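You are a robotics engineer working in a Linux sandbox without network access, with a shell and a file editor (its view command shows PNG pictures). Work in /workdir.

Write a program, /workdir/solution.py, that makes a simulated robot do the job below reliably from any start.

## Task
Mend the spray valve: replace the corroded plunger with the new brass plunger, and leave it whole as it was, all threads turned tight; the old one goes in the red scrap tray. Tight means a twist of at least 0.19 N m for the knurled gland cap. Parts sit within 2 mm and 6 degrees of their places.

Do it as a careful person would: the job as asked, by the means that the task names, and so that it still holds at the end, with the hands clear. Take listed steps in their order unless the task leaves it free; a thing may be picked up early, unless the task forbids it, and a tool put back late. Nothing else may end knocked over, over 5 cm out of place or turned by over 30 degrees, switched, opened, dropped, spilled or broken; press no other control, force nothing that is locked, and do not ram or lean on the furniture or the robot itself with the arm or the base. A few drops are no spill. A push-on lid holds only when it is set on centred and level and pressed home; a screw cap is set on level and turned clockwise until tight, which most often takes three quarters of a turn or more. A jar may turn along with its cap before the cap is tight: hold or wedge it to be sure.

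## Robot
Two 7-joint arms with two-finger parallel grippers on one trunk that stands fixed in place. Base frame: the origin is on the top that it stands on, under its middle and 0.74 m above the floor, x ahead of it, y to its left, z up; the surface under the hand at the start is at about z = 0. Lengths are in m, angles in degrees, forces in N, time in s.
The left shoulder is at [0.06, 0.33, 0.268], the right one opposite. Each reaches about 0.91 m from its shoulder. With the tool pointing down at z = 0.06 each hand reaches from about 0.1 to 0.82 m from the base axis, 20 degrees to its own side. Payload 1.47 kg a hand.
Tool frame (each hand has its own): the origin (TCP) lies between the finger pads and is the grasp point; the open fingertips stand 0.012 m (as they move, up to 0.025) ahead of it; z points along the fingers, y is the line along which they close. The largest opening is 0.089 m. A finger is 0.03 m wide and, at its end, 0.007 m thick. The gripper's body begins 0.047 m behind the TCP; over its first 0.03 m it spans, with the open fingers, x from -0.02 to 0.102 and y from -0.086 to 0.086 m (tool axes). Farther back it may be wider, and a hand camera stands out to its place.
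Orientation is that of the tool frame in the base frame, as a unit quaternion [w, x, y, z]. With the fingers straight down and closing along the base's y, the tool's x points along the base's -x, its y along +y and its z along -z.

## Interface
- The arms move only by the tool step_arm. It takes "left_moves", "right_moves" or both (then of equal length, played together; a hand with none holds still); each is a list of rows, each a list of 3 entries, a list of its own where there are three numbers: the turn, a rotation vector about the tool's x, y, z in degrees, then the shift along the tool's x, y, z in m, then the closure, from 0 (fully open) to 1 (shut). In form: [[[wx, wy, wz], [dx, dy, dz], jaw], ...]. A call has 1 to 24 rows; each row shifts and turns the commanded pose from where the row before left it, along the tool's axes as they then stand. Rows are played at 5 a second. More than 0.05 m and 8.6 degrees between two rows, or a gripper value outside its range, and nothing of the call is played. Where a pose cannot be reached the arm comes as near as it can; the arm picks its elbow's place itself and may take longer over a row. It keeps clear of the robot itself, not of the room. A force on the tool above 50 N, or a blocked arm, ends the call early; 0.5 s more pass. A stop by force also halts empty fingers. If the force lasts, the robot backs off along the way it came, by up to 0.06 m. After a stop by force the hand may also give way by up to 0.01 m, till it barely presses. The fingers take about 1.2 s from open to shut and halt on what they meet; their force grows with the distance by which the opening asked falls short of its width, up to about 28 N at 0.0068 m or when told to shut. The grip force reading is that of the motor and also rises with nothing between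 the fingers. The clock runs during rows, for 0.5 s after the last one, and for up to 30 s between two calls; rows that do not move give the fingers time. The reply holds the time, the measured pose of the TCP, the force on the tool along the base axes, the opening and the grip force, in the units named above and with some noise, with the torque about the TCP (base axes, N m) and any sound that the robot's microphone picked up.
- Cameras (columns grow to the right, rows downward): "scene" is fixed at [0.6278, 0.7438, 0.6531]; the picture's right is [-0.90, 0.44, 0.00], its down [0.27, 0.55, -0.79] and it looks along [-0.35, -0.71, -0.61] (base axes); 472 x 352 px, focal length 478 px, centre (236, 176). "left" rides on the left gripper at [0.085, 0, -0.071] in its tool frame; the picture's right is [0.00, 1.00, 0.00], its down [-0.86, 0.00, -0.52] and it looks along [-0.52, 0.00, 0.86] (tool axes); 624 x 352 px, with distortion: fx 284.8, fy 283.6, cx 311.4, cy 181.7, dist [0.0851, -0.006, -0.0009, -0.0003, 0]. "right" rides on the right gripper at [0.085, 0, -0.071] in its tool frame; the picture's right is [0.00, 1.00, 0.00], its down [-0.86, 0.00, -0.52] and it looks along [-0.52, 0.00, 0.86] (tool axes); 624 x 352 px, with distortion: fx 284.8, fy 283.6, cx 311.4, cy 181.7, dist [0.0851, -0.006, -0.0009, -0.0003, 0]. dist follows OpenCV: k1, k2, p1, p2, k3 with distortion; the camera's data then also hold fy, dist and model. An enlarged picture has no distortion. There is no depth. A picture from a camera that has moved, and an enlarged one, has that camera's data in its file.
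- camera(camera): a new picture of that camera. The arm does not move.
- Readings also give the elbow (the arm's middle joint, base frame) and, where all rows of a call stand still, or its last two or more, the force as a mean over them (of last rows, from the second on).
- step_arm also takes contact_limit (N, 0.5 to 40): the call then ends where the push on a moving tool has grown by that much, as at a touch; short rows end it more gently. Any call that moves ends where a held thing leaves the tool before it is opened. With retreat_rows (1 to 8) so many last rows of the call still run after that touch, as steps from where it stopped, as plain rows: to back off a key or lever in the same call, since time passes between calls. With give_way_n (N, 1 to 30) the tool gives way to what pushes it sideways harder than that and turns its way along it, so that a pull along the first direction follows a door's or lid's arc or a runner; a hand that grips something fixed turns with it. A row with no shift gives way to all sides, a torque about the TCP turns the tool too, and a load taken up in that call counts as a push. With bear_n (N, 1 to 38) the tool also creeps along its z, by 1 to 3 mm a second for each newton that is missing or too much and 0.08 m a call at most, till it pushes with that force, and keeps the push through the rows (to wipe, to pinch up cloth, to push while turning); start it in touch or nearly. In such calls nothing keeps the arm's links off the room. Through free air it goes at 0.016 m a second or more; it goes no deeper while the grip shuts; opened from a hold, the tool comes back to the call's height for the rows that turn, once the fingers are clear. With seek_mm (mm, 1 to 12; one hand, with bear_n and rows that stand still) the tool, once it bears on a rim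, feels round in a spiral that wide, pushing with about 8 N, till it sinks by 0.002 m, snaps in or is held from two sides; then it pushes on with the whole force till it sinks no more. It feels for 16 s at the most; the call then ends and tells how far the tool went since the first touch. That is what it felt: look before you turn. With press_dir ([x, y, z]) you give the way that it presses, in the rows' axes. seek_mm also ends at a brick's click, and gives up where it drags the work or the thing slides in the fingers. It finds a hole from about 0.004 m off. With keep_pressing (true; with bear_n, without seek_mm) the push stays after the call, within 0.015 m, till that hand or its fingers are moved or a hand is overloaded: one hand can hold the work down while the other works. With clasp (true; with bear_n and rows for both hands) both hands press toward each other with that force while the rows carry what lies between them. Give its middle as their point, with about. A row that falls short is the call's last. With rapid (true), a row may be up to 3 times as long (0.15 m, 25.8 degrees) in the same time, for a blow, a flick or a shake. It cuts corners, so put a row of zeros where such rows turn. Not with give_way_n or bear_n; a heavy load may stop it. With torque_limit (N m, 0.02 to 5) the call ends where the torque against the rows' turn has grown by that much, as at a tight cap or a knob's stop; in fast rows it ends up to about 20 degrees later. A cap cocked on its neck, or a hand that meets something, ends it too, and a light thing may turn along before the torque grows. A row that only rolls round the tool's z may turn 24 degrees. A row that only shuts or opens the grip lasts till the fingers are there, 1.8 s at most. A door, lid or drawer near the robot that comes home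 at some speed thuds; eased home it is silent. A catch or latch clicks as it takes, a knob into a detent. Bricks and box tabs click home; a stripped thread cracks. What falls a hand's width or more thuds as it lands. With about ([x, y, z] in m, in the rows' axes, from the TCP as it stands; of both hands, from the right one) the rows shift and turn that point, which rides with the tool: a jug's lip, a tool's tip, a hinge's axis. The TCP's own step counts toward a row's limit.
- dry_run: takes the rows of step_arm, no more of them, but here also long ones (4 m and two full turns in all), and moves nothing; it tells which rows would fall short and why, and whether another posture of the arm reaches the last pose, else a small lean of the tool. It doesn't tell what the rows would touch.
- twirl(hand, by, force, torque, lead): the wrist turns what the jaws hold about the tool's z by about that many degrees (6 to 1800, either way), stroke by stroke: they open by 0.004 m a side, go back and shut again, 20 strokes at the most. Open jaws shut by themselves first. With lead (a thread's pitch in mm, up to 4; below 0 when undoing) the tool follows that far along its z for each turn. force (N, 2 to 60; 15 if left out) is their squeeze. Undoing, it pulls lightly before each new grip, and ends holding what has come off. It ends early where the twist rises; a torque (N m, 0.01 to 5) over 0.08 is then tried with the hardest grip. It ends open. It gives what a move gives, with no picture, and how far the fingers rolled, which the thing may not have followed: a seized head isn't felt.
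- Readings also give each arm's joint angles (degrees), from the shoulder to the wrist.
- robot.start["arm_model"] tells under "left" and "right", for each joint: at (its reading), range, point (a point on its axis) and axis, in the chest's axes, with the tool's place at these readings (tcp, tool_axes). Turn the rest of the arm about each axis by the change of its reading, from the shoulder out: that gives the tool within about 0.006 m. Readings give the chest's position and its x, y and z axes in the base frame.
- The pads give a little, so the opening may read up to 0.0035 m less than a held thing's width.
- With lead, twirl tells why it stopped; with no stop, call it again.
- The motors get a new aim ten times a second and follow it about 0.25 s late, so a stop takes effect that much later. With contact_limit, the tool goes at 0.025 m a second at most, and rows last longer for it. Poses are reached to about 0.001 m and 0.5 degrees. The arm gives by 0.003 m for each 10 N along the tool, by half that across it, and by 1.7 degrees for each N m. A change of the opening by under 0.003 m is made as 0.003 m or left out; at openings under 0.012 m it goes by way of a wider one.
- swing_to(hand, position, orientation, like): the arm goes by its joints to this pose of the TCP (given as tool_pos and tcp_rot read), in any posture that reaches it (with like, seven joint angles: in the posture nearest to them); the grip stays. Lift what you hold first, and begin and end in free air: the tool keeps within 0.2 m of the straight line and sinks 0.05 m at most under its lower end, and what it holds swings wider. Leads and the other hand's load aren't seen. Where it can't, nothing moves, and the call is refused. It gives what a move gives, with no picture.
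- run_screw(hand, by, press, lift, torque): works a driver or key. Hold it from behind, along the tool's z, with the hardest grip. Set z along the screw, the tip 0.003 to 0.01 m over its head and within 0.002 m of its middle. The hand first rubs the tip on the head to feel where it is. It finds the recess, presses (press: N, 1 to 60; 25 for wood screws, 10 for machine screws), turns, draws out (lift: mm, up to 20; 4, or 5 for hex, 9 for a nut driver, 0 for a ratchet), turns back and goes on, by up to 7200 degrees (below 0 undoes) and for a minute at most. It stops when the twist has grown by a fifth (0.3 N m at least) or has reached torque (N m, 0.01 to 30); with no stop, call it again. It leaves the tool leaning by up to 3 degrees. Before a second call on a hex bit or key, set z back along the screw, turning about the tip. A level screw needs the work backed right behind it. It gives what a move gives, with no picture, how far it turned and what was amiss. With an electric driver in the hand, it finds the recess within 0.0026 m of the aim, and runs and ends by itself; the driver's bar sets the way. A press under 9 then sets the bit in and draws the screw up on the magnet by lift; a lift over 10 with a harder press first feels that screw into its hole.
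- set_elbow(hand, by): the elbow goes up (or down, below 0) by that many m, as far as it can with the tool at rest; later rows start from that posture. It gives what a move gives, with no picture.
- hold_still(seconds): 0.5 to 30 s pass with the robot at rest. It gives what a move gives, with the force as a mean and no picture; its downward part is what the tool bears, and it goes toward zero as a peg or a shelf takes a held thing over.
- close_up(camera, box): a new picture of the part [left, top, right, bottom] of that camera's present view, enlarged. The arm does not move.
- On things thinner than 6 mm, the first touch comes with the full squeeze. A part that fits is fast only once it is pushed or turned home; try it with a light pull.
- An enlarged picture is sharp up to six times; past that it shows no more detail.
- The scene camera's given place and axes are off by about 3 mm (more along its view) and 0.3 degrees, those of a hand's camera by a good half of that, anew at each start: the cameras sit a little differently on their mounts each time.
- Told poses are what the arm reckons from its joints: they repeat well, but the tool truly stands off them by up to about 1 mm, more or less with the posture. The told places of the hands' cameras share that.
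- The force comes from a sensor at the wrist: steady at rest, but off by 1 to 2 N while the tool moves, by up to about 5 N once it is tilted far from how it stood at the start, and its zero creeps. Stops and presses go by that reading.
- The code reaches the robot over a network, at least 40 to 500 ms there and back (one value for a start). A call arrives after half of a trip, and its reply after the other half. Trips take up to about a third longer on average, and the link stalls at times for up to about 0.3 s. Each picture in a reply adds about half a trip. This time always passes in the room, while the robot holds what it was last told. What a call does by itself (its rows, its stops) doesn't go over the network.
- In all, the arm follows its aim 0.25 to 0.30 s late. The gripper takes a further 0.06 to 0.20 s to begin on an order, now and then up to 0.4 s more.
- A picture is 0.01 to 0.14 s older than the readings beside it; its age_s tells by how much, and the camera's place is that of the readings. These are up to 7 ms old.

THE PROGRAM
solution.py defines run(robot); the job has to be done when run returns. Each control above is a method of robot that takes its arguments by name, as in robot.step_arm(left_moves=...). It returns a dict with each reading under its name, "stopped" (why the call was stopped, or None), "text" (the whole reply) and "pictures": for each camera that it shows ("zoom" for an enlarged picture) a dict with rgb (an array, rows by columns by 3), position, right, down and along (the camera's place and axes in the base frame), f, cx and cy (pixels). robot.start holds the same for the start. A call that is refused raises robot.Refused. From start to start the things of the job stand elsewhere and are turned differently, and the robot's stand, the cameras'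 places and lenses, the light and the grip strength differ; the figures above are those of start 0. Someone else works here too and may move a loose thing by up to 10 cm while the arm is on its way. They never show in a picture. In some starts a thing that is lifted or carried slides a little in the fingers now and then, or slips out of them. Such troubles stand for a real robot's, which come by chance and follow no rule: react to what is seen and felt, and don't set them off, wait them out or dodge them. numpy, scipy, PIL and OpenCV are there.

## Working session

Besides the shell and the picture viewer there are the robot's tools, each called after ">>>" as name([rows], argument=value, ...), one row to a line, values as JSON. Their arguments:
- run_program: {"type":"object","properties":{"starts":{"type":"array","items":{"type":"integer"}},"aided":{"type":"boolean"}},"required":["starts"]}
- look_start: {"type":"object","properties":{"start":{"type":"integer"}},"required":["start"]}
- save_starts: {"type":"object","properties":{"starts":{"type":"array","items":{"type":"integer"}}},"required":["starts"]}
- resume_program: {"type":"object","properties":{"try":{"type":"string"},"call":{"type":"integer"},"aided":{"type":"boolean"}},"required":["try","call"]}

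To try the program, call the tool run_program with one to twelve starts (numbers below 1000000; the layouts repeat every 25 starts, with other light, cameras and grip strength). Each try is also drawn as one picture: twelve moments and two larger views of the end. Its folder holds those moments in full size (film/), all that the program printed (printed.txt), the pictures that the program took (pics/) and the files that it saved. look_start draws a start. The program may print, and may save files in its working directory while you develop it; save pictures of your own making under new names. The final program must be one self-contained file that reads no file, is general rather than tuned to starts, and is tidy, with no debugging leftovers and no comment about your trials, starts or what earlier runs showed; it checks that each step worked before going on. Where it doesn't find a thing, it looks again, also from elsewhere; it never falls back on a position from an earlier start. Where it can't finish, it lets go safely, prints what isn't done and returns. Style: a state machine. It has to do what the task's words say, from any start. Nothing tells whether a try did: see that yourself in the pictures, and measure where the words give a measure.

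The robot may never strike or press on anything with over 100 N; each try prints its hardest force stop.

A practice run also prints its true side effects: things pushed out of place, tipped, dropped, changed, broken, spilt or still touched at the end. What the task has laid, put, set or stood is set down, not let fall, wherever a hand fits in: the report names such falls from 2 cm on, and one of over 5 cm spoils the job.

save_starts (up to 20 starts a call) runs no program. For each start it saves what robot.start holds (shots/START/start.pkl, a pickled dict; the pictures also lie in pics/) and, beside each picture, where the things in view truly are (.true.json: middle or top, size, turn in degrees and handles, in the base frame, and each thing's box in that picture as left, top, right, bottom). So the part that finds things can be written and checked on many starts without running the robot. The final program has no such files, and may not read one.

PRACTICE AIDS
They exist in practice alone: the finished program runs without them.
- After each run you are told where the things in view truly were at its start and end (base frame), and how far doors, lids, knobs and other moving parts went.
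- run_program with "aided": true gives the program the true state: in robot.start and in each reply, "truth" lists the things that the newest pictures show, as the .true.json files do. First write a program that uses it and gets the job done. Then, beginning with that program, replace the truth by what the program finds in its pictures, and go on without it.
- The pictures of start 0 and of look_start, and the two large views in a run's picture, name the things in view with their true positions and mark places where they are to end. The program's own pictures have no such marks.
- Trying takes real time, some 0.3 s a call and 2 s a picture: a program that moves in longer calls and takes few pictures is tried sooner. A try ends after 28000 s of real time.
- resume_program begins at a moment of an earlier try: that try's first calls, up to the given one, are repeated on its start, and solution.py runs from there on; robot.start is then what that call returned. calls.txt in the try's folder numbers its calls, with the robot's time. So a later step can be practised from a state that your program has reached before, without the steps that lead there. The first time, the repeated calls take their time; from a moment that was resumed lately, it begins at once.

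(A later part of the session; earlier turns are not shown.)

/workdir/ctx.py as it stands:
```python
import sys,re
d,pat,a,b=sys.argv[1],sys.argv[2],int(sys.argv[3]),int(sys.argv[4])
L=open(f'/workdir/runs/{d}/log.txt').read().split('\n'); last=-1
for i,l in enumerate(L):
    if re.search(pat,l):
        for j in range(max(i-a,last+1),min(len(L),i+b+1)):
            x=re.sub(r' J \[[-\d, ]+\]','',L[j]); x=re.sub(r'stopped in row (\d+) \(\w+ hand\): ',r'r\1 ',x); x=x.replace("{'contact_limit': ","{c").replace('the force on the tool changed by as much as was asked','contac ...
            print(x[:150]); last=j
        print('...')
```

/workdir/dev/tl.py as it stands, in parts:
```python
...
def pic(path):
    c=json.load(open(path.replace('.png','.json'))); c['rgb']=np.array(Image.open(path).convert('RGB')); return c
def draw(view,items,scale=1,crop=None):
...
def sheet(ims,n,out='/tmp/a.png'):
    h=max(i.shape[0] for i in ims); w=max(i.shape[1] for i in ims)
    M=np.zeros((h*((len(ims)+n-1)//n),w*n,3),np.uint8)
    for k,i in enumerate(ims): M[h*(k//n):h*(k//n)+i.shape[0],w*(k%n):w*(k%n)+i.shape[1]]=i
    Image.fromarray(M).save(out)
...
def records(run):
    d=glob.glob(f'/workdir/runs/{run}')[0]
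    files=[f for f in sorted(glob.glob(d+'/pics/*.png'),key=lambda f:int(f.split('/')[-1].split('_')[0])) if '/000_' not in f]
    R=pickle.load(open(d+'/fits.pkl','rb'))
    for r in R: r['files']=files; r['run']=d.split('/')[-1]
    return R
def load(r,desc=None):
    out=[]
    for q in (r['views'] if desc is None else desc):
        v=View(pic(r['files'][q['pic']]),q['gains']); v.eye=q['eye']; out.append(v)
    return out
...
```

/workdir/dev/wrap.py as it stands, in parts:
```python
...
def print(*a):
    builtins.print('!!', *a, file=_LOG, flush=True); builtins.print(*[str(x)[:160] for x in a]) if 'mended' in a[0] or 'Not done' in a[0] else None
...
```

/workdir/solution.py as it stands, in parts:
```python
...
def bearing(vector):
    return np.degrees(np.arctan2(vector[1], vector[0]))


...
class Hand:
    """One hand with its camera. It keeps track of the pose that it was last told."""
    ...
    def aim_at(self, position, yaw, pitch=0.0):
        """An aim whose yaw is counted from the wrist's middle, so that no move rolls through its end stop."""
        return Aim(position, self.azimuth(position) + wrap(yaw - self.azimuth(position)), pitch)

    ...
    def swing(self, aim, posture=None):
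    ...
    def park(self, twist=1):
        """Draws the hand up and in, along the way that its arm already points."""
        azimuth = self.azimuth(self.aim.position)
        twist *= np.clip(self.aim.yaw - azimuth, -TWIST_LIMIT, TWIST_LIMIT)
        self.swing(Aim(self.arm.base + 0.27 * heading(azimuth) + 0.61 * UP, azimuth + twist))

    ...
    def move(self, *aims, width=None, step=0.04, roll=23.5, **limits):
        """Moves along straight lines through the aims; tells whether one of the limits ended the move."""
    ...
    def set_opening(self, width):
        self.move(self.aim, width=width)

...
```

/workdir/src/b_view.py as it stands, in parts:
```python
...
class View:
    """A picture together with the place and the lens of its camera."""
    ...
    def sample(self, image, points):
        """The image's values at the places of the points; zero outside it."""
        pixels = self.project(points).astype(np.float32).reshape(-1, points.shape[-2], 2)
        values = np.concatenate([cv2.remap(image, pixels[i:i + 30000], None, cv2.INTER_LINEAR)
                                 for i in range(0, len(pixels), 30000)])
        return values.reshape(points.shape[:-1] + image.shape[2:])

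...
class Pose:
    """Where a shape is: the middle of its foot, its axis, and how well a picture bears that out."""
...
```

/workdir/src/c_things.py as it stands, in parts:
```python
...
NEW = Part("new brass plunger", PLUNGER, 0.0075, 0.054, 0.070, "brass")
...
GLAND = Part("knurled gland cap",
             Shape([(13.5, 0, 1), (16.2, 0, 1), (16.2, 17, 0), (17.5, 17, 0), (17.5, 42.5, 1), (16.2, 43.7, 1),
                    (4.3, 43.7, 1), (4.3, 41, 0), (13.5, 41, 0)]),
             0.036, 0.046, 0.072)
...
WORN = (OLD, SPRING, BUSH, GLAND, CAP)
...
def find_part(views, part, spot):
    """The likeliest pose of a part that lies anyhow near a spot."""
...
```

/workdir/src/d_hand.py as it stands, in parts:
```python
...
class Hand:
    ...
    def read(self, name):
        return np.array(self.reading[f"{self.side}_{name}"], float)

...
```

```bash
cd /workdir && python3 sumr.py 021 | cut -c1-200; tail -20 runs/021_start59/log.txt | cut -c1-250; cat runs/021_start59/printed.txt | tail -20
```

```text
021_start50 calls 573 OK
      @185 STOP the left tool went since the first touch: [-0.001, -0.0001, -0.01] stopped in row 2 (left hand): it sank 
      @202 !! INJECT return spring [0.4045, 0.2151, 0.1822]
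      @202 !! put_on: the held thing left the tool
      @261 [pick_up  2] gland bush moved [0.493 0.317 0.009]->[0.539 0.317 0.009] tilt 0
      @262 [pick_up  2] gland bush moved [0.539 0.317 0.009]->[0.57  0.317 0.009] tilt 0
      @263 !! pick_up: the fingers missed the gland bush
      @280 !! pick_up: the gland bush is not where it was
      @320 !! pick_up: the fingers met something on the way to the gland bush
      @335 !! INJECT gland bush [0.5707, 0.3173, 0.1188]
      @335 !! put_on: the held thing left the tool
      @380 !! pick_up: the fingers met something on the way to the gland bush
      @390 !! pick_up: the fingers met something on the way to the gland bush
      @400 !! pick_up: the fingers met something on the way to the gland bush
      @409 !! pick_up: the fingers met something on the way to the gland bush
      @418 !! pick_up: the fingers met something on the way to the gland bush
      @428 !! pick_up: the fingers met something on the way to the gland bush
      @438 !! pick_up: the fingers met something on the way to the gland bush
      @447 !! pick_up: the fingers met something on the way to the gland bush
      @457 !! pick_up: the fingers met something on the way to the gland bush
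      @467 !! pick_up: the fingers met something on the way to the gland bush
      @475 !! pick_up: the fingers met something on the way to the gland bush
      @485 !! pick_up: the fingers met something on the way to the gland bush
021_start53 calls 259 UNFINISHED
      @178 !! INJECT new brass plunger [0.3775, 0.1248, 0.2051]
      @178 !! put_on: the held thing left the tool
      @208 !! pick_up: there is no way for the hand to take or leave the new brass plunger
      @211 !! pick_up: there is no way for the hand to take or leave the new brass plunger
      @213 !! pick_up: there is no way for the hand to take or leave the new brass plunger
      @215 !! pick_up: there is no way for the hand to take or leave the new brass plunger
      @217 !! pick_up: there is no way for the hand to take or leave the new brass plunger
      @219 !! pick_up: there is no way for the hand to take or leave the new brass plunger
      @221 !! pick_up: there is no way for the hand to take or leave the new brass plunger
      @223 !! pick_up: there is no way for the hand to take or leave the new brass plunger
      @225 !! pick_up: there is no way for the hand to take or leave the new brass plunger
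      @227 !! pick_up: there is no way for the hand to take or leave the new brass plunger
      @229 !! pick_up: there is no way for the hand to take or leave the new brass plunger
      @231 !! pick_up: there is no way for the hand to take or leave the new brass plunger
      @233 !! pick_up: there is no way for the hand to take or leave the new brass plunger
      @235 !! pick_up: there is no way for the hand to take or leave the new brass plunger
      @237 !! pick_up: there is no way for the hand to take or leave the new brass plunger
      @239 !! pick_up: there is no way for the hand to take or leave the new brass plunger
      @241 !! pick_up: there is no way for the hand to take or leave the new brass plunger
      @243 !! pick_up: there is no way for the hand to take or leave the new brass plunger
      @245 !! pick_up: there is no way for the hand to take or leave the new brass plunger
      @247 !! pick_up: there is no way for the hand to take or leave the new brass plunger
      @249 !! pick_up: there is no way for the hand to take or leave the new brass plunger
      @251 !! pick_up: there is no way for the hand to take or leave the new brass plunger
      @253 !! pick_up: there is no way for the hand to take or leave the new brass plunger
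      @255 !! pick_up: there is no way for the hand to take or leave the new brass plunger
      @257 !! pick_up: there is no way for the hand to take or leave the new brass plunger
      @259 !! Not done: the new brass plunger is not on the valve; the return spring is not on the valve; the gland bush is not on the valve;
021_start56 calls 479 UNFINISHED
      @187 !! INJECT new brass plunger [0.361, 0.1562, 0.2028]
      @187 !! put_on: the held thing left the tool
      @235 !! pick_up: the fingers missed the new brass plunger
      @257 !! pick_up: the fingers missed the new brass plunger
      @279 !! pick_up: the fingers missed the new brass plunger
      @301 !! pick_up: the fingers missed the new brass plunger
      @323 !! pick_up: the fingers missed the new brass plunger
      @345 !! pick_up: the fingers missed the new brass plunger
      @367 !! pick_up: the fingers missed the new brass plunger
      @389 !! pick_up: the fingers missed the new brass plunger
      @411 !! pick_up: the fingers missed the new brass plunger
      @433 !! pick_up: the fingers missed the new brass plunger
      @448 !! pick_up: there is no way for the hand to take or leave the new brass plunger
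      @451 !! pick_up: there is no way for the hand to take or leave the new brass plunger
      @453 !! pick_up: there is no way for the hand to take or leave the new brass plunger
      @455 !! pick_up: there is no way for the hand to take or leave the new brass plunger
      @457 !! pick_up: there is no way for the hand to take or leave the new brass plunger
      @459 !! pick_up: there is no way for the hand to take or leave the new brass plunger
      @461 !! pick_up: there is no way for the hand to take or leave the new brass plunger
      @463 !! pick_up: there is no way for the hand to take or leave the new brass plunger
      @465 !! pick_up: there is no way for the hand to take or leave the new brass plunger
      @467 !! pick_up: there is no way for the hand to take or leave the new brass plunger
      @469 !! pick_up: there is no way for the hand to take or leave the new brass plunger
      @471 !! pick_up: there is no way for the hand to take or leave the new brass plunger
      @473 !! pick_up: there is no way for the hand to take or leave the new brass plunger
      @475 !! pick_up: there is no way for the hand to take or leave the new brass plunger
      @477 !! pick_up: there is no way for the hand to take or leave the new brass plunger
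      @479 !! Not done: the new brass plunger is not on the valve; the return spring is not on the valve; the gland bush is not on the valve;
      slide gland bush 24 24 26 26 26 26 26 26 26 tilt 0.0
021_start59 calls 126 UNFINISHED
      @95 !! INJECT knurled gland cap [0.4128, 0.3511, 0.1078]
      @95 !! set_down: the held thing left the tool
      slide knurled gland cap 24 24 24 24 24 24 24 24 24 23 26 26 26 tilt 0.0
114 step_ l 11  t219.5/366 [0.453, 0.405, 0.2397] F [0.3, 0.0, -0.1] T 0.01 op 0.089 0.1 J [-29, -14, 16, 129, 5, 65, 106]  
115 camera left
  # cpu find_leaflet 9.6
  # bench 239.0 [0.5705 0.0767 0.    ] -38.238 0.614
  # tray yellow [0.477 0.37  0.004] 60.0 0.8926
  # tray red [ 0.17  -0.03   0.004] 44.0 0.8784
  # spots [(0.443, 0.361, 0.187), (0.427, 0.453, 0.023), (0.455, 0.439, 0.022), (0.775, 0.041, 0.002), (0.641, 0.235, 0.002)]
  # cpu find_spots 0.5
116 dry_run every row is in reach
117 dry_run every row is in reach
118 dry_run every row is in reach
119 step_ l 1  t234.5/395 [0.4529, 0.4047, 0.2398] F [0.4, -0.1, 0.1] T 0.01 op 0.089 0.0 J [-29, -14, 16, 129, 5, 65, 106]  
120 step_ l 7  t236.6/397 [0.4425, 0.3605, 0.1148] F [0.3, 0.0, 0.2] T 0.01 op 0.089 0.1 J [-26, -6, 21, 144, 4, 42, 112]  
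121 close_up left
122 step_ l 1  t237.9/399 [0.4425, 0.3607, 0.1149] F [0.6, -0.2, 0.5] T 0.0 op 0.089 0.0 J [-26, -6, 21, 144, 4, 42, 112]  
123 step_ l 8  t240.2/401 [0.4435, 0.3612, 0.1148] F [0.3, 0.1, 0.3] T 0.0 op 0.089 0.1 J [-17, -6, 12, 144, 2, 42, -2]  
124 close_up left
125 step_ l 1  t241.5/404 [0.4434, 0.3612, 0.1148] F [0.2, 0.2, 0.2] T 0.0 op 0.089 0.1 J [-17, -6, 12, 144, 2, 42, -2]  
126 step_ l 8  t243.8/406 [0.4428, 0.3613, 0.1148] F [0.2, 0.1, -0.1] T 0.01 op 0.089 0.0 J [-9, -6, 4, 144, 1, 42, -116]  
127 close_up left
```

```bash
cd /workdir && ls runs/021_start59; cat runs/021_start59/printed.txt | head; tail -3 runs/021_start59/calls.txt; grep -h '# cpu find_part' runs/021_*/log.txt | sort | uniq -c | sort -k5 -n | tail -5; python3 ctx.py 021_start53 'INJECT' 0 75 | cut -c1-220 | grep -v 'step_ l' | head -70
```

```text
calls.txt
film
film.png
fits.pkl
log.txt
pics
printed.txt
solution.py
125 241.5 s step_arm
126 243.8 s step_arm
127 244.0 s close_up
      1   # cpu find_part 21.1
      1   # cpu find_part 21.8
      1   # cpu find_part 22.0
      1   # cpu find_part 23.3
      1   # cpu find_part 23.4
!! INJECT new brass plunger [0.3775, 0.1248, 0.2051]
!! put_on: the held thing left the tool
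== recover new brass plunger 0
180 dry_run every row is in reach
182 swing l 0  t281.4/510 [0.3774, 0.1248, 0.205] F [-0.5, 0.5, 0.6] T -0.02 op 0.022 0.1  
== search  0
184 close_up left
  # valve 0 0.0 [0.3 0.  0. ] 0.49
188 camera left
      T return spring [0.48, 0.362, 0.015] 0 169.0
191 camera left
194 camera left
197 camera left
  # cpu find_leaflet 8.3
  # bench 185.0 [0.5997 0.0327 0.    ] -44.7332 0.6101
  # tray yellow [0.465 0.382 0.004] 40.0 0.8744
  # tray red [ 0.173 -0.026  0.004] 46.0 0.8567
  # spots [(0.45, 0.193, 0.07), (0.542, 0.395, 0.008), (0.492, 0.355, 0.003), (0.442, 0.437, 0.002), (0.474, 0.299, 0.002)]
  # cpu find_spots 0.5
198 dry_run every row is in reach
199 dry_run every row is in reach
200 dry_run every row is in reach
203 close_up left
206 close_up left
209 close_up left
  # tint 0.5710509
  # cpu find_part 16.8
  # study new brass plunger [0.4641 0.1822 0.0056] tilt 93 -35 0.5459
== pick_up  0
!! pick_up: there is no way for the hand to take or leave the new brass plunger
== recover  0
210 dry_run every row is in reach
== pick_up  0
!! pick_up: there is no way for the hand to take or leave the new brass plunger
== recover  0
212 dry_run every row is in reach
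== pick_up  0
!! pick_up: there is no way for the hand to take or leave the new brass plunger
== recover  0
214 dry_run every row is in reach
== pick_up  0
!! pick_up: there is no way for the hand to take or leave the new brass plunger
== recover  0
216 dry_run every row is in reach
== pick_up  0
!! pick_up: there is no way for the hand to take or leave the new brass plunger
== recover  0
218 dry_run every row is in reach
== pick_up  0
!! pick_up: there is no way for the hand to take or leave the new brass plunger
== recover  0
220 dry_run every row is in reach
...
```

View /workdir/runs/021_start53/film.png

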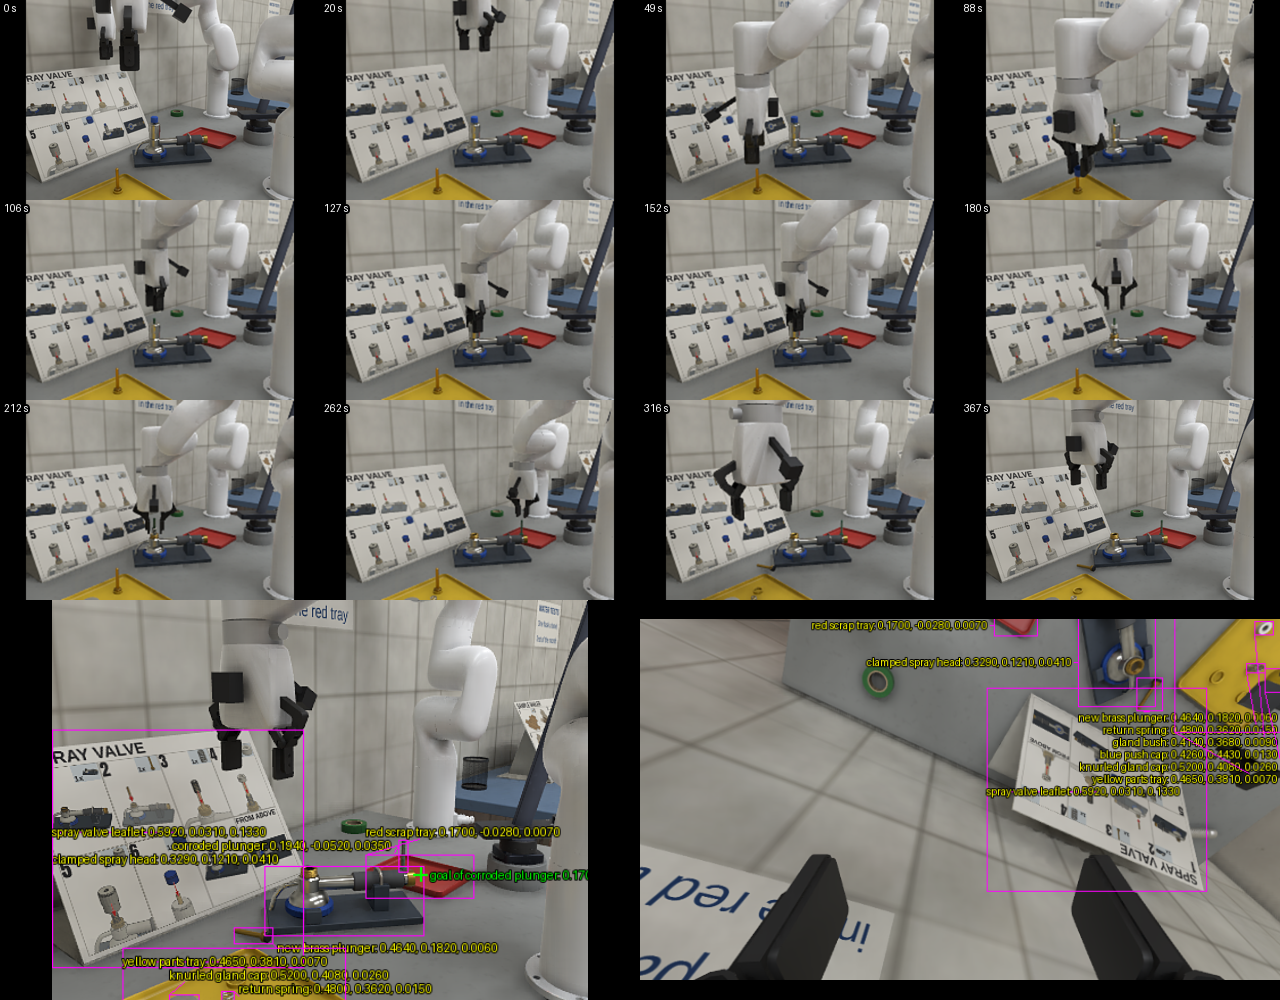

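```bash
cd /workdir && cat > dev/t59.py <<'E'
exec(open('/workdir/dev/tl.py').read()); exec(open('/workdir/src/c_things.py').read())
import resource
R=records('021_start59'); files=R[-1]['files']; print(files[-3:]); g=R[-1]['views'][0]['gains']
views=[View(pic(f),g) for f in files[-3:]]
print([v.size for v in views])
t=time.process_time(); p=find_part(views,GLAND,np.array([0.443,0.361,0.01])); print(p,time.process_time()-t, resource.getrusage(0).ru_maxrss/1e3)
sheet([draw(v,[(GLAND.shape,p)]) for v in views],3)
E
timeout 500 python3 dev/t59.py; python3 ctx.py 021_start50 'INJECT gland bush' 0 140 | cut -c1-200 | grep -E '#|!!|==|      T|STOP' | head -60
```

```text
['/workdir/runs/021_start59/pics/146_zoom.png', '/workdir/runs/021_start59/pics/149_zoom.png', '/workdir/runs/021_start59/pics/152_zoom.png']
[array([624, 350]), array([624, 350]), array([624, 350])]
Pose(foot=array([0.4338, 0.3582, 0.0015]), axis=array([-0.0265, -0.035 ,  0.999 ]), score=0.4269562262573774) 27.385061229999998 320.388
!! INJECT gland bush [0.5707, 0.3173, 0.1188]
!! put_on: the held thing left the tool
== recover gland bush 2
== search  2
  # valve 2 0.0015 [-0.5 -0.2  0. ] 0.5086
  # cpu find_leaflet 12.2
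  # bench 217.0 [0.5844 0.0201 0.    ] -47.3598 0.5613
  # tray yellow [0.526 0.342 0.004] 54.0 0.8593
  # tray red [ 0.17  -0.026  0.004] 44.0 0.8784
  # spots [(0.571, 0.319, 0.207), (0.483, 0.375, 0.027), (0.201, -0.057, 0.018), (0.779, 0.177, 0.009), (0.969, 0.261, 0.006)]
  # cpu find_spots 0.6
  # tint 
  # cpu find_part 8.7
  # study gland bush [0.5715 0.3183 0.0086] tilt 0 166 0.6453
== pick_up  2
  # aim [0.5715 0.3183 0.0315] 100 0.0 rank 1 room 0.0267 merit 0.11
  # measure gland bush [0.  0.1 0. ] 0.6523
  # aim [0.5715 0.3184 0.0315] 90 0.0 rank 1 room 0.0271 merit 0.11
380 step_ l 1 {c4} t624.1/1031 [0.5718, 0.3187, 0.0357] F [-0.5, -0.1, 1.0] T 0.0 op 0.0333 0.0 STOP r1 contact
!! pick_up: the fingers met something on the way to the gland bush
== recover  2
== pick_up  2
  # aim [0.5715 0.3184 0.0315] 100 0.0 rank 1 room 0.0266 merit 0.11
  # measure gland bush [0.3 0.2 0. ] 0.6506
  # aim [0.5718 0.3186 0.0315] 110 0.0 rank 1 room 0.0241 merit 0.11
390 step_ l 1 {c4} t634.2/1044 [0.5715, 0.3184, 0.0355] F [0.0, -0.2, 0.4] T 0.0 op 0.0333 0.0 STOP r1 contact
!! pick_up: the fingers met something on the way to the gland bush
== recover  2
== pick_up  2
  # aim [0.5718 0.3186 0.0315] 120 0.0 rank 1 room 0.0199 merit 0.11
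  # measure gland bush [ 0.2 -0.5  0. ] 0.6486
  # aim [0.572  0.3181 0.0315] 100 0.0 rank 1 room 0.027 merit 0.11
400 step_ l 1 {c4} t644.6/1059 [0.5717, 0.3188, 0.0355] F [0.1, -0.6, 0.8] T -0.01 op 0.0333 0.1 STOP r1 contact
!! pick_up: the fingers met something on the way to the gland bush
== recover  2
== pick_up  2
  # aim [0.572  0.3181 0.0315] 100 0.0 rank 1 room 0.027 merit 0.11
  # measure gland bush [-0.2  0.3  0. ] 0.6572
  # aim [0.5718 0.3184 0.0315] 80 0.0 rank 1 room 0.0255 merit 0.11
409 step_ l 1 {c4} t653.5/1072 [0.5717, 0.3186, 0.0357] F [0.0, -0.2, 1.1] T 0.0 op 0.0336 0.3 STOP r1 contact
!! pick_up: the fingers met something on the way to the gland bush
== recover  2
== pick_up  2
  # aim [0.5718 0.3184 0.0315] 80 0.0 rank 1 room 0.0255 merit 0.11
  # measure gland bush [ 0.1 -0.2  0. ] 0.6493
  # aim [0.5719 0.3182 0.0315] 90 0.0 rank 1 room 0.0273 merit 0.11
418 step_ l 1 {c4} t663.0/1087 [0.5724, 0.3179, 0.0356] F [0.1, -0.3, -0.1] T 0.0 op 0.0333 0.1 STOP r1 contact
!! pick_up: the fingers met something on the way to the gland bush
== recover  2
== pick_up  2
  # aim [0.5719 0.3182 0.0315] 80 0.0 rank 1 room 0.0257 merit 0.11
  # measure gland bush [-0.1  0.2  0. ] 0.6419
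  # aim [0.5718 0.3184 0.0315] 100 0.0 rank 1 room 0.0267 merit 0.11
428 step_ l 1 {c4} t673.7/1102 [0.5725, 0.319, 0.0355] F [-0.6, -0.1, 0.8] T 0.01 op 0.0333 0.1 STOP r1 contact
```

```bash
cd /workdir && cat > dev/v.py <<'E'
exec(open('/workdir/dev/tl.py').read()); exec(open('/workdir/src/c_things.py').read())
R=records(sys.argv[1]); 
sel=[r for r in R if r['name']==sys.argv[2] and (r['part'] or '').find(sys.argv[3])>=0]
print(len(sel)); ims=[]
for r in sel[int(sys.argv[4]):int(sys.argv[5])]:
    part=[p for p in WORN+(NEW,) if p.name==r['part']][0]
    for v in load(r): ims.append(draw(v,[(part.shape,Pose(*r['found']))] if r['found'] else []))
sheet(ims,3)
E
python3 dev/v.py 021_start50 find_part bush 0 3; sed -n '/^37[0-9] /,/^382 /p' runs/021_start50/log.txt | cut -c1-220 | tail -12
```

```text
3
375 step_ l 5  t618.5/1024 [0.5711, 0.3187, 0.1055] F [0.4, 0.1, -0.1] T 0.0 op 0.0333 0.0 J [18, 18, -17, 117, 7, 46, 96]  
376 close_up left
  # measure gland bush [0.  0.1 0. ] 0.6523
377 dry_run every row is in reach
  # aim [0.5715 0.3184 0.0315] 90 0.0 rank 1 room 0.0271 merit 0.11
378 step_ l 1  t620.6/1028 [0.5713, 0.3183, 0.1152] F [0.4, 0.0, -0.2] T 0.01 op 0.0333 0.2 J [18, 16, -18, 116, 6, 48, 97]  
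379 step_ l 6  t622.5/1030 [0.5716, 0.3189, 0.0487] F [0.6, -0.5, 0.0] T 0.01 op 0.0333 0.0 J [15, 24, -14, 118, 9, 39, 85]  
380 step_ l 1 {'contact_limit': 4} t624.1/1031 [0.5718, 0.3187, 0.0357] F [-0.5, -0.1, 1.0] T 0.0 op 0.0333 0.0 J [15, 26, -14, 119, 10, 37, 84] STOP stopped in row 1 (left hand): the force on the tool changed by as much
!! pick_up: the fingers met something on the way to the gland bush
== recover  2
381 dry_run every row is in reach
382 step_ l 2  t625.3/1033 [0.5702, 0.3181, 0.1142] F [-0.1, -0.3, -0.8] T 0.0 op 0.0333 0.0 J [17, 16, -16, 117, 6, 48, 87]  
```

View /tmp/a.png

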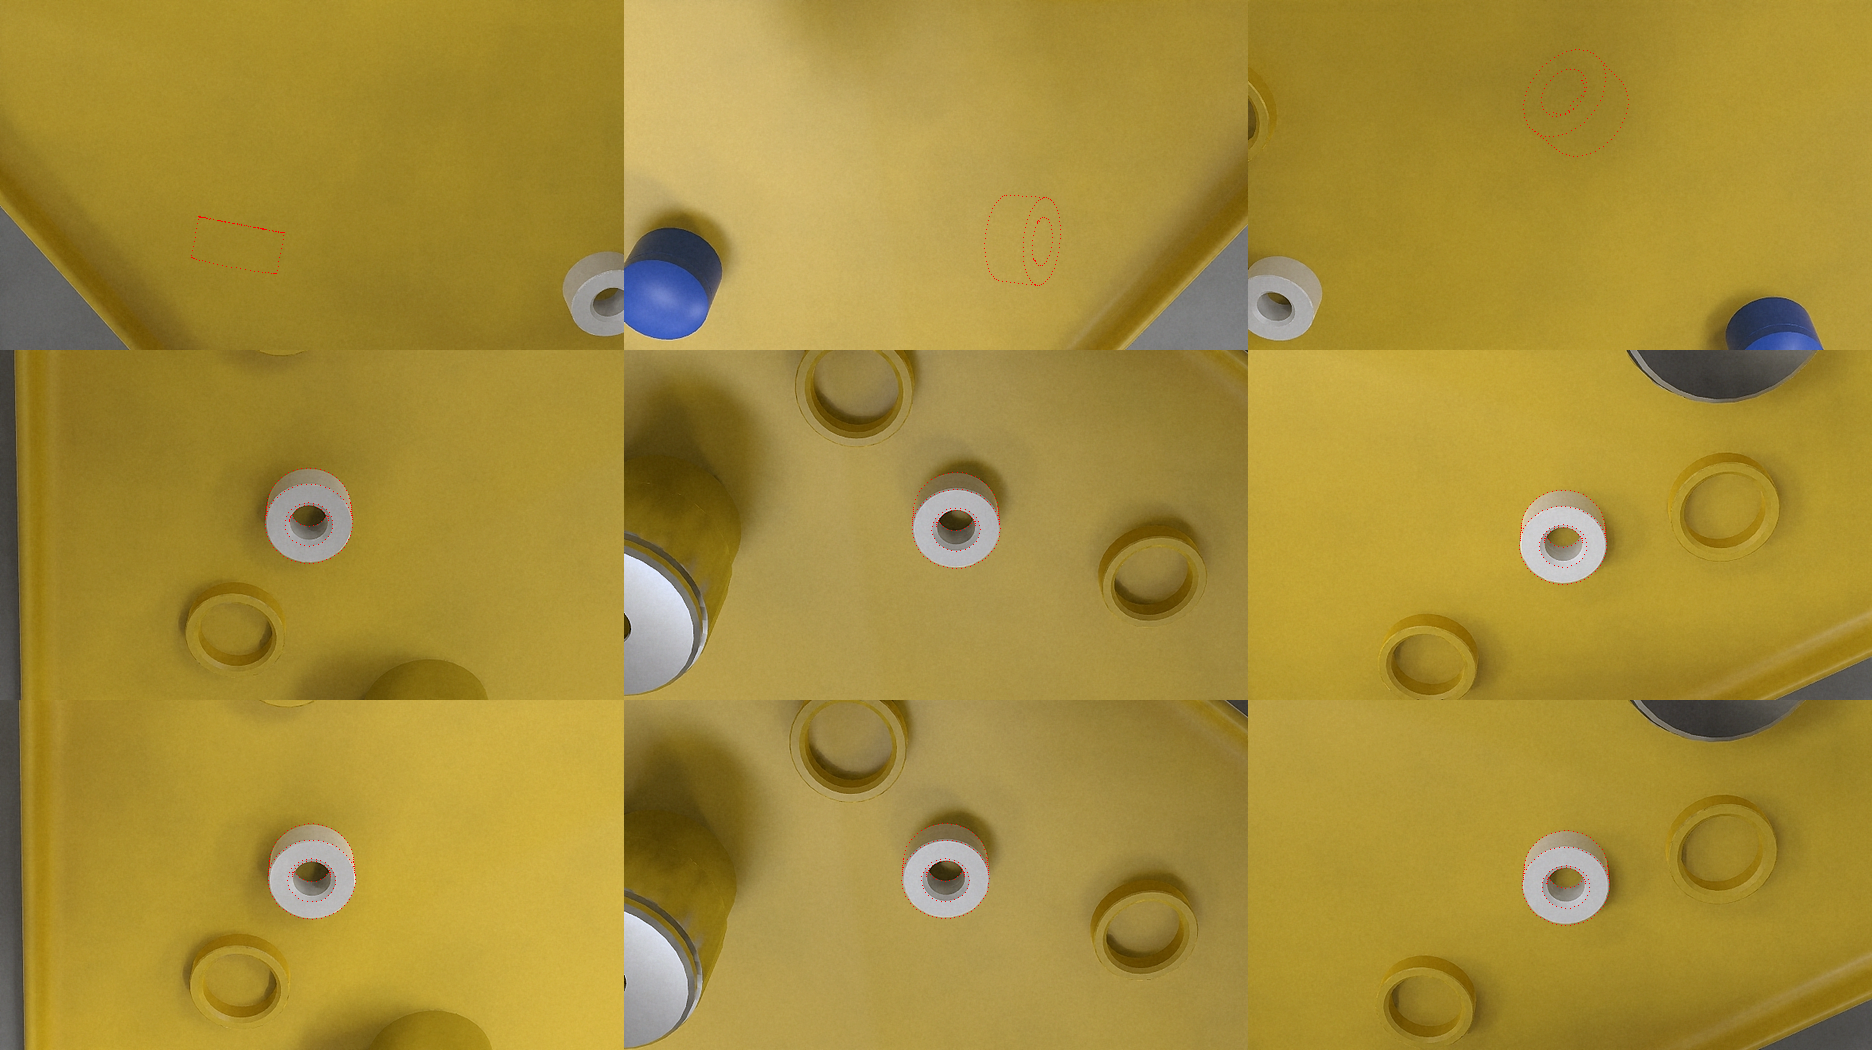

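```bash
cd /workdir && python3 ctx.py 021_start56 'INJECT' 0 175 | cut -c1-200 | grep -E '#|!!|==|      T|STOP' | sed -n 10,50p; python3 dev/v.py 021_start56 find_part brass 1 3
```

```text
  # spots [(0.463, 0.194, 0.066), (0.451, 0.338, 0.005), (0.521, 0.314, 0.003), (0.451, 0.416, 0.002), (0.523, 0.354, 0.001)]
  # cpu find_spots 0.7
  # tint 0.55210954
  # cpu find_part 18.9
  # study new brass plunger [0.4812 0.195  0.0064] tilt 94 5 0.5556
== pick_up  0
  # aim [0.4935 0.1961 0.0294] -175 0 rank 1 room 0.0059 merit 0.0324
  # tint 0.53809327
  # cpu find_part 19.7
  # study new brass plunger [0.4812 0.1952 0.0064] tilt 93 5 0.5486
  # aim [0.4935 0.1963 0.0294] -175 0 rank 1 room 0.006 merit 0.0324
      T new brass plunger [0.482, 0.194, 0.006] 95 96.0
  # grip new brass plunger 0.0 19.6
!! pick_up: the fingers missed the new brass plunger
== recover  0
      T new brass plunger [0.483, 0.189, 0.006] 95 93.0
== pick_up  0
  # aim [0.4935 0.1963 0.0294] -175 0 rank 1 room 0.006 merit 0.0324
  # tint 0.46896937
  # cpu find_part 15.1
  # study new brass plunger [0.4822 0.1886 0.006 ] tilt 94 10 0.5531
  # aim [0.4944 0.1907 0.0294] -170 0 rank 1 room 0.0029 merit 0.032
  # grip new brass plunger 0.0 22.0
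!! pick_up: the fingers missed the new brass plunger
== recover  0
      T new brass plunger [0.482, 0.194, 0.006] 95 96.0
      T new brass plunger [0.482, 0.195, 0.006] 95 96.0
== pick_up  0
  # aim [0.4944 0.1907 0.0294] -170 0 rank 1 room 0.0029 merit 0.032
  # tint 0.46496734
  # cpu find_part 15.7
  # study new brass plunger [0.4818 0.1948 0.0064] tilt 94 6 0.5586
  # aim [0.4941 0.1961 0.0294] -174 0 rank 1 room 0.0071 merit 0.0324
  # grip new brass plunger 0.0 22.2
!! pick_up: the fingers missed the new brass plunger
== recover  0
      T new brass plunger [0.482, 0.199, 0.006] 95 98.0
== pick_up  0
  # aim [0.4941 0.1961 0.0294] -174 0 rank 1 room 0.0071 merit 0.0324
  # tint 0.43312663
  # cpu find_part 23.4
13
```

View /tmp/a.png

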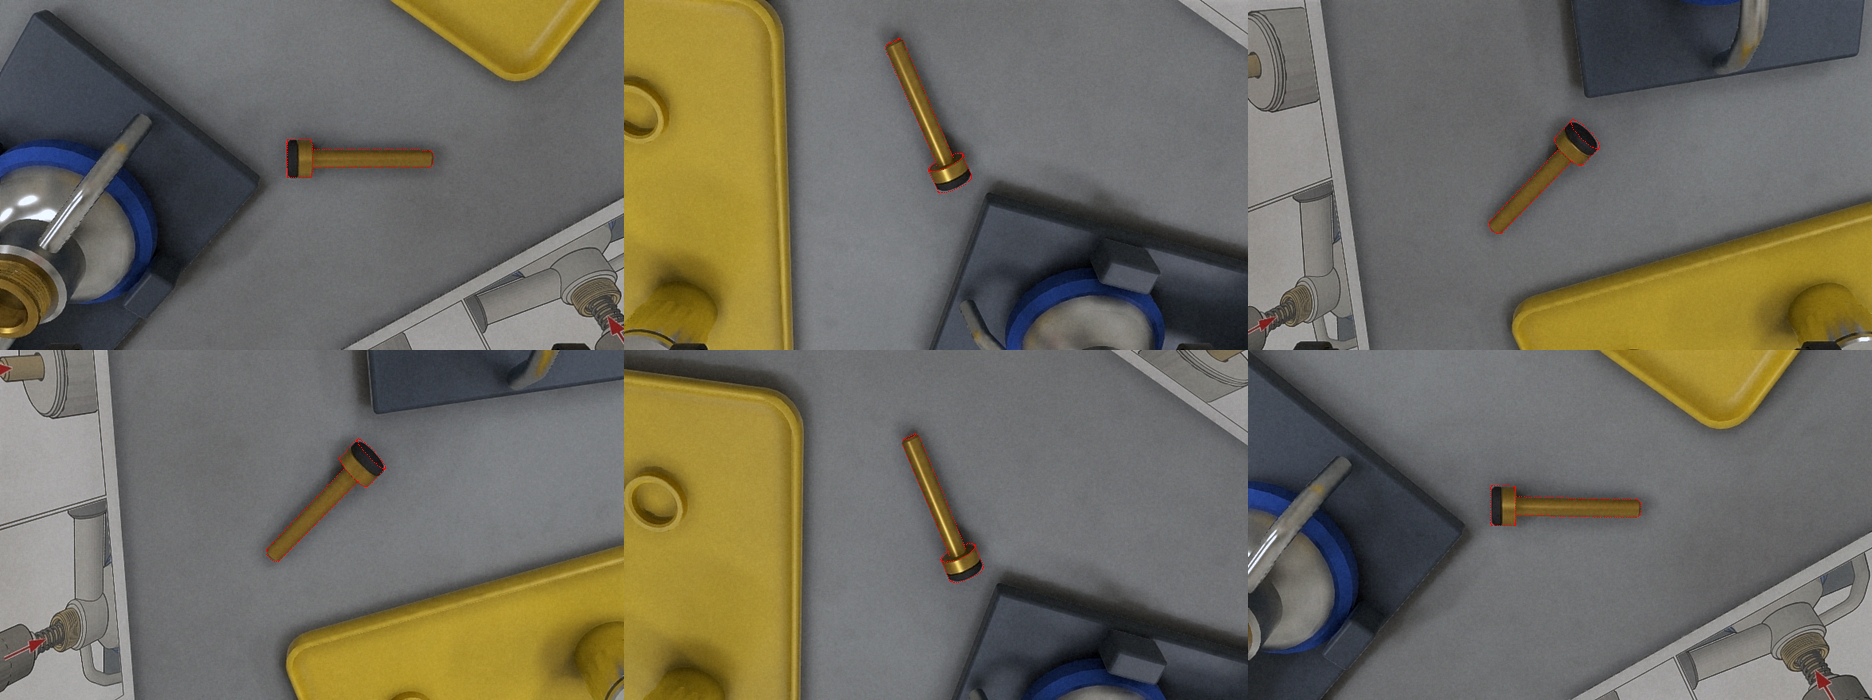

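```bash
cd /workdir && cat > dev/handexp.py <<'E'

def run(robot):
    import pickle
    hand = Hand(robot, 'left'); other = Hand(robot, 'right'); other.park()
    scene = View(robot.start['pictures']['scene']); out = []
    p = np.array([0.42, 0.36, 0.20]); look = bearing(p - scene.eye)
    hand.swing(hand.aim_at(p, look + 90))
    for yaw in (look + 90, look + 180):
        hand.move(hand.aim_at(p, yaw))
        for w in (0.089, 0.05, 0.033, 0.021):
            hand.set_opening(w)
            r = robot.camera(camera='scene')['pictures']['scene']
            out.append(dict(pic=r, pos=hand.position, rot=hand.rotation, op=hand.read('opening')))
    pickle.dump(out, open('hand.pkl', 'wb'))
E
cat src/[a-d]_*.py dev/handexp.py > solution.py
```

```text
(no output)
```

>>> run_program(starts=[53], aided=true)

```text
start 53: the program ran to its end; ended at 20 s after 20 calls; force stops 0; side effects: none; picture: runs/022_start53/film.png
truly, at the start (base frame, m): clamped spray head middle [0.329, 0.121, 0.041], turned -175.0 degrees; new brass plunger middle [0.476, 0.306, 0.035], turned -140.0 degrees; blue push cap middle [0.379, 0.125, 0.129], turned -175.0 degrees; knurled gland cap middle [0.379, 0.125, 0.094], turned -175.0 degrees; valve scrap top [0.17, -0.028, 0.004], turned -135.0 degrees; spray valve leaflet middle [0.592, 0.031, 0.133], turned -135.0 degrees; yellow parts tray middle [0.465, 0.381, 0.007], turned -140.0 degrees
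truly, at the end (base frame, m): clamped spray head middle [0.329, 0.121, 0.041], turned -175.0 degrees; new brass plunger middle [0.476, 0.306, 0.035], turned -140.0 degrees; blue push cap middle [0.379, 0.125, 0.129], turned -175.0 degrees; knurled gland cap middle [0.379, 0.125, 0.094], turned -175.0 degrees; valve scrap top [0.17, -0.028, 0.004], turned -135.0 degrees; yellow parts tray middle [0.465, 0.381, 0.007], turned -140.0 degrees; spray valve leaflet middle [0.592, 0.031, 0.133], turned -135.0 degrees
```

```bash
cd /workdir && cat > dev/handview.py <<'E'
exec(open('/workdir/dev/tl.py').read())
D=pickle.load(open('/workdir/runs/022_start53/hand.pkl','rb')); ims=[]
for k in (0,1,3,4,7):
    d=D[k]; v=View(d['pic']); n=(d['pos']-v.eye)@d['rot']
    ax=1 if abs(n[0])>abs(n[1]) else 0
    # rectified on the tool's plane through the TCP: 2 px per mm
    a=np.arange(-0.13,0.13,0.0005); z=np.arange(-0.24,0.04,0.0005)
    P=d['pos']+z[:,None,None]*d['rot'][:,2]+a[None,:,None]*d['rot'][:,ax]
    im=(255*(v.sample(v.rgb,P)/255)**0.6).astype(np.uint8).copy()
    for t in range(-120,130,20): cv2.line(im,(260+2*t,0),(260+2*t,560),(255,0,0) if t else (0,255,0),1); cv2.putText(im,str(t),(248+2*t,555),0,0.35,(255,255,0))
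    for t in range(-220,40,20): cv2.line(im,(0,480+2*t),(520,480+2*t),(255,0,0) if t else (0,255,0),1); cv2.putText(im,str(t),(0,478+2*t),0,0.35,(255,255,0))
    cv2.putText(im,'%s op %.3f'%('xy'[ax],d['op']),(200,20),0,0.6,(255,255,0)); ims.append(im)
sheet(ims,3)
E
python3 dev/handview.py
```

```text
(no output)
```

View /tmp/a.png

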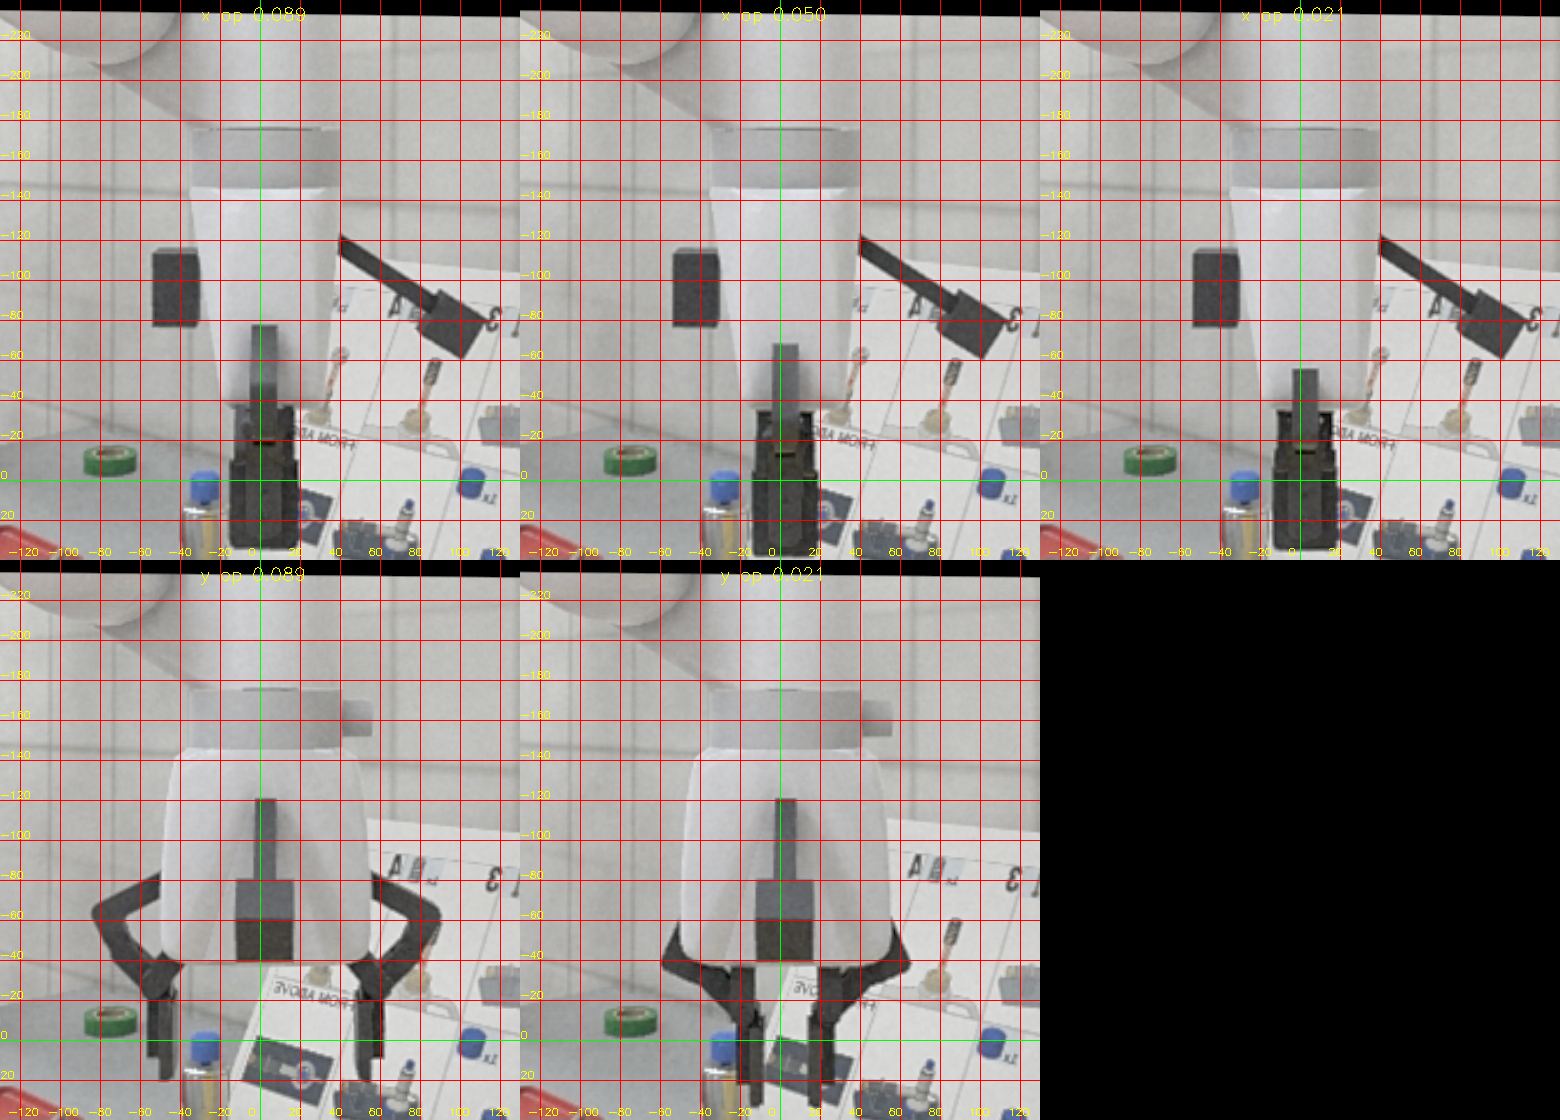

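```bash
cd /workdir && cat > dev/prof.py <<'E'
exec(open('/workdir/dev/tl.py').read()); exec(open('/workdir/src/c_things.py').read())
import cProfile,pstats
R=records('021_start59'); files=R[-1]['files']; g=R[-1]['views'][0]['gains']
views=[View(pic(f),g) for f in files[-3:]]
cProfile.run('p=find_part(views,GLAND,np.array([0.443,0.361,0.004]))','/tmp/prof'); print(p)
pstats.Stats('/tmp/prof').sort_stats('tottime').print_stats(12)
E
python3 dev/prof.py | cut -c1-150
```

```text
Pose(foot=array([0.4338, 0.3582, 0.0015]), axis=array([-0.0265, -0.035 ,  0.999 ]), score=0.4269562262573774)
Fri Dec 25 12:58:34 2026    /tmp/prof

         1418923 function calls (1417385 primitive calls) in 19.224 seconds

   Ordered by: internal time
   List reduced from 189 to 12 due to restriction <12>

   ncalls  tottime  percall  cumtime  percall filename:lineno(function)
     2952    5.030    0.002    6.269    0.002 <string>:17(project)
    20270    2.228    0.000    2.228    0.000 {method 'reduce' of 'numpy.ufunc' objects}
      984    1.879    0.002    1.879    0.002 {remap}
      984    1.837    0.002    5.122    0.005 <string>:104(outline)
      984    1.680    0.002   12.610    0.013 <string>:47(edge_match)
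      984    0.753    0.001    0.957    0.001 <string>:99(contains)
       40    0.503    0.013    0.503    0.013 {GaussianBlur}
      984    0.315    0.000    2.084    0.002 <string>:35(gradient_tensor)
      984    0.311    0.000    8.387    0.009 <string>:28(sample)
```

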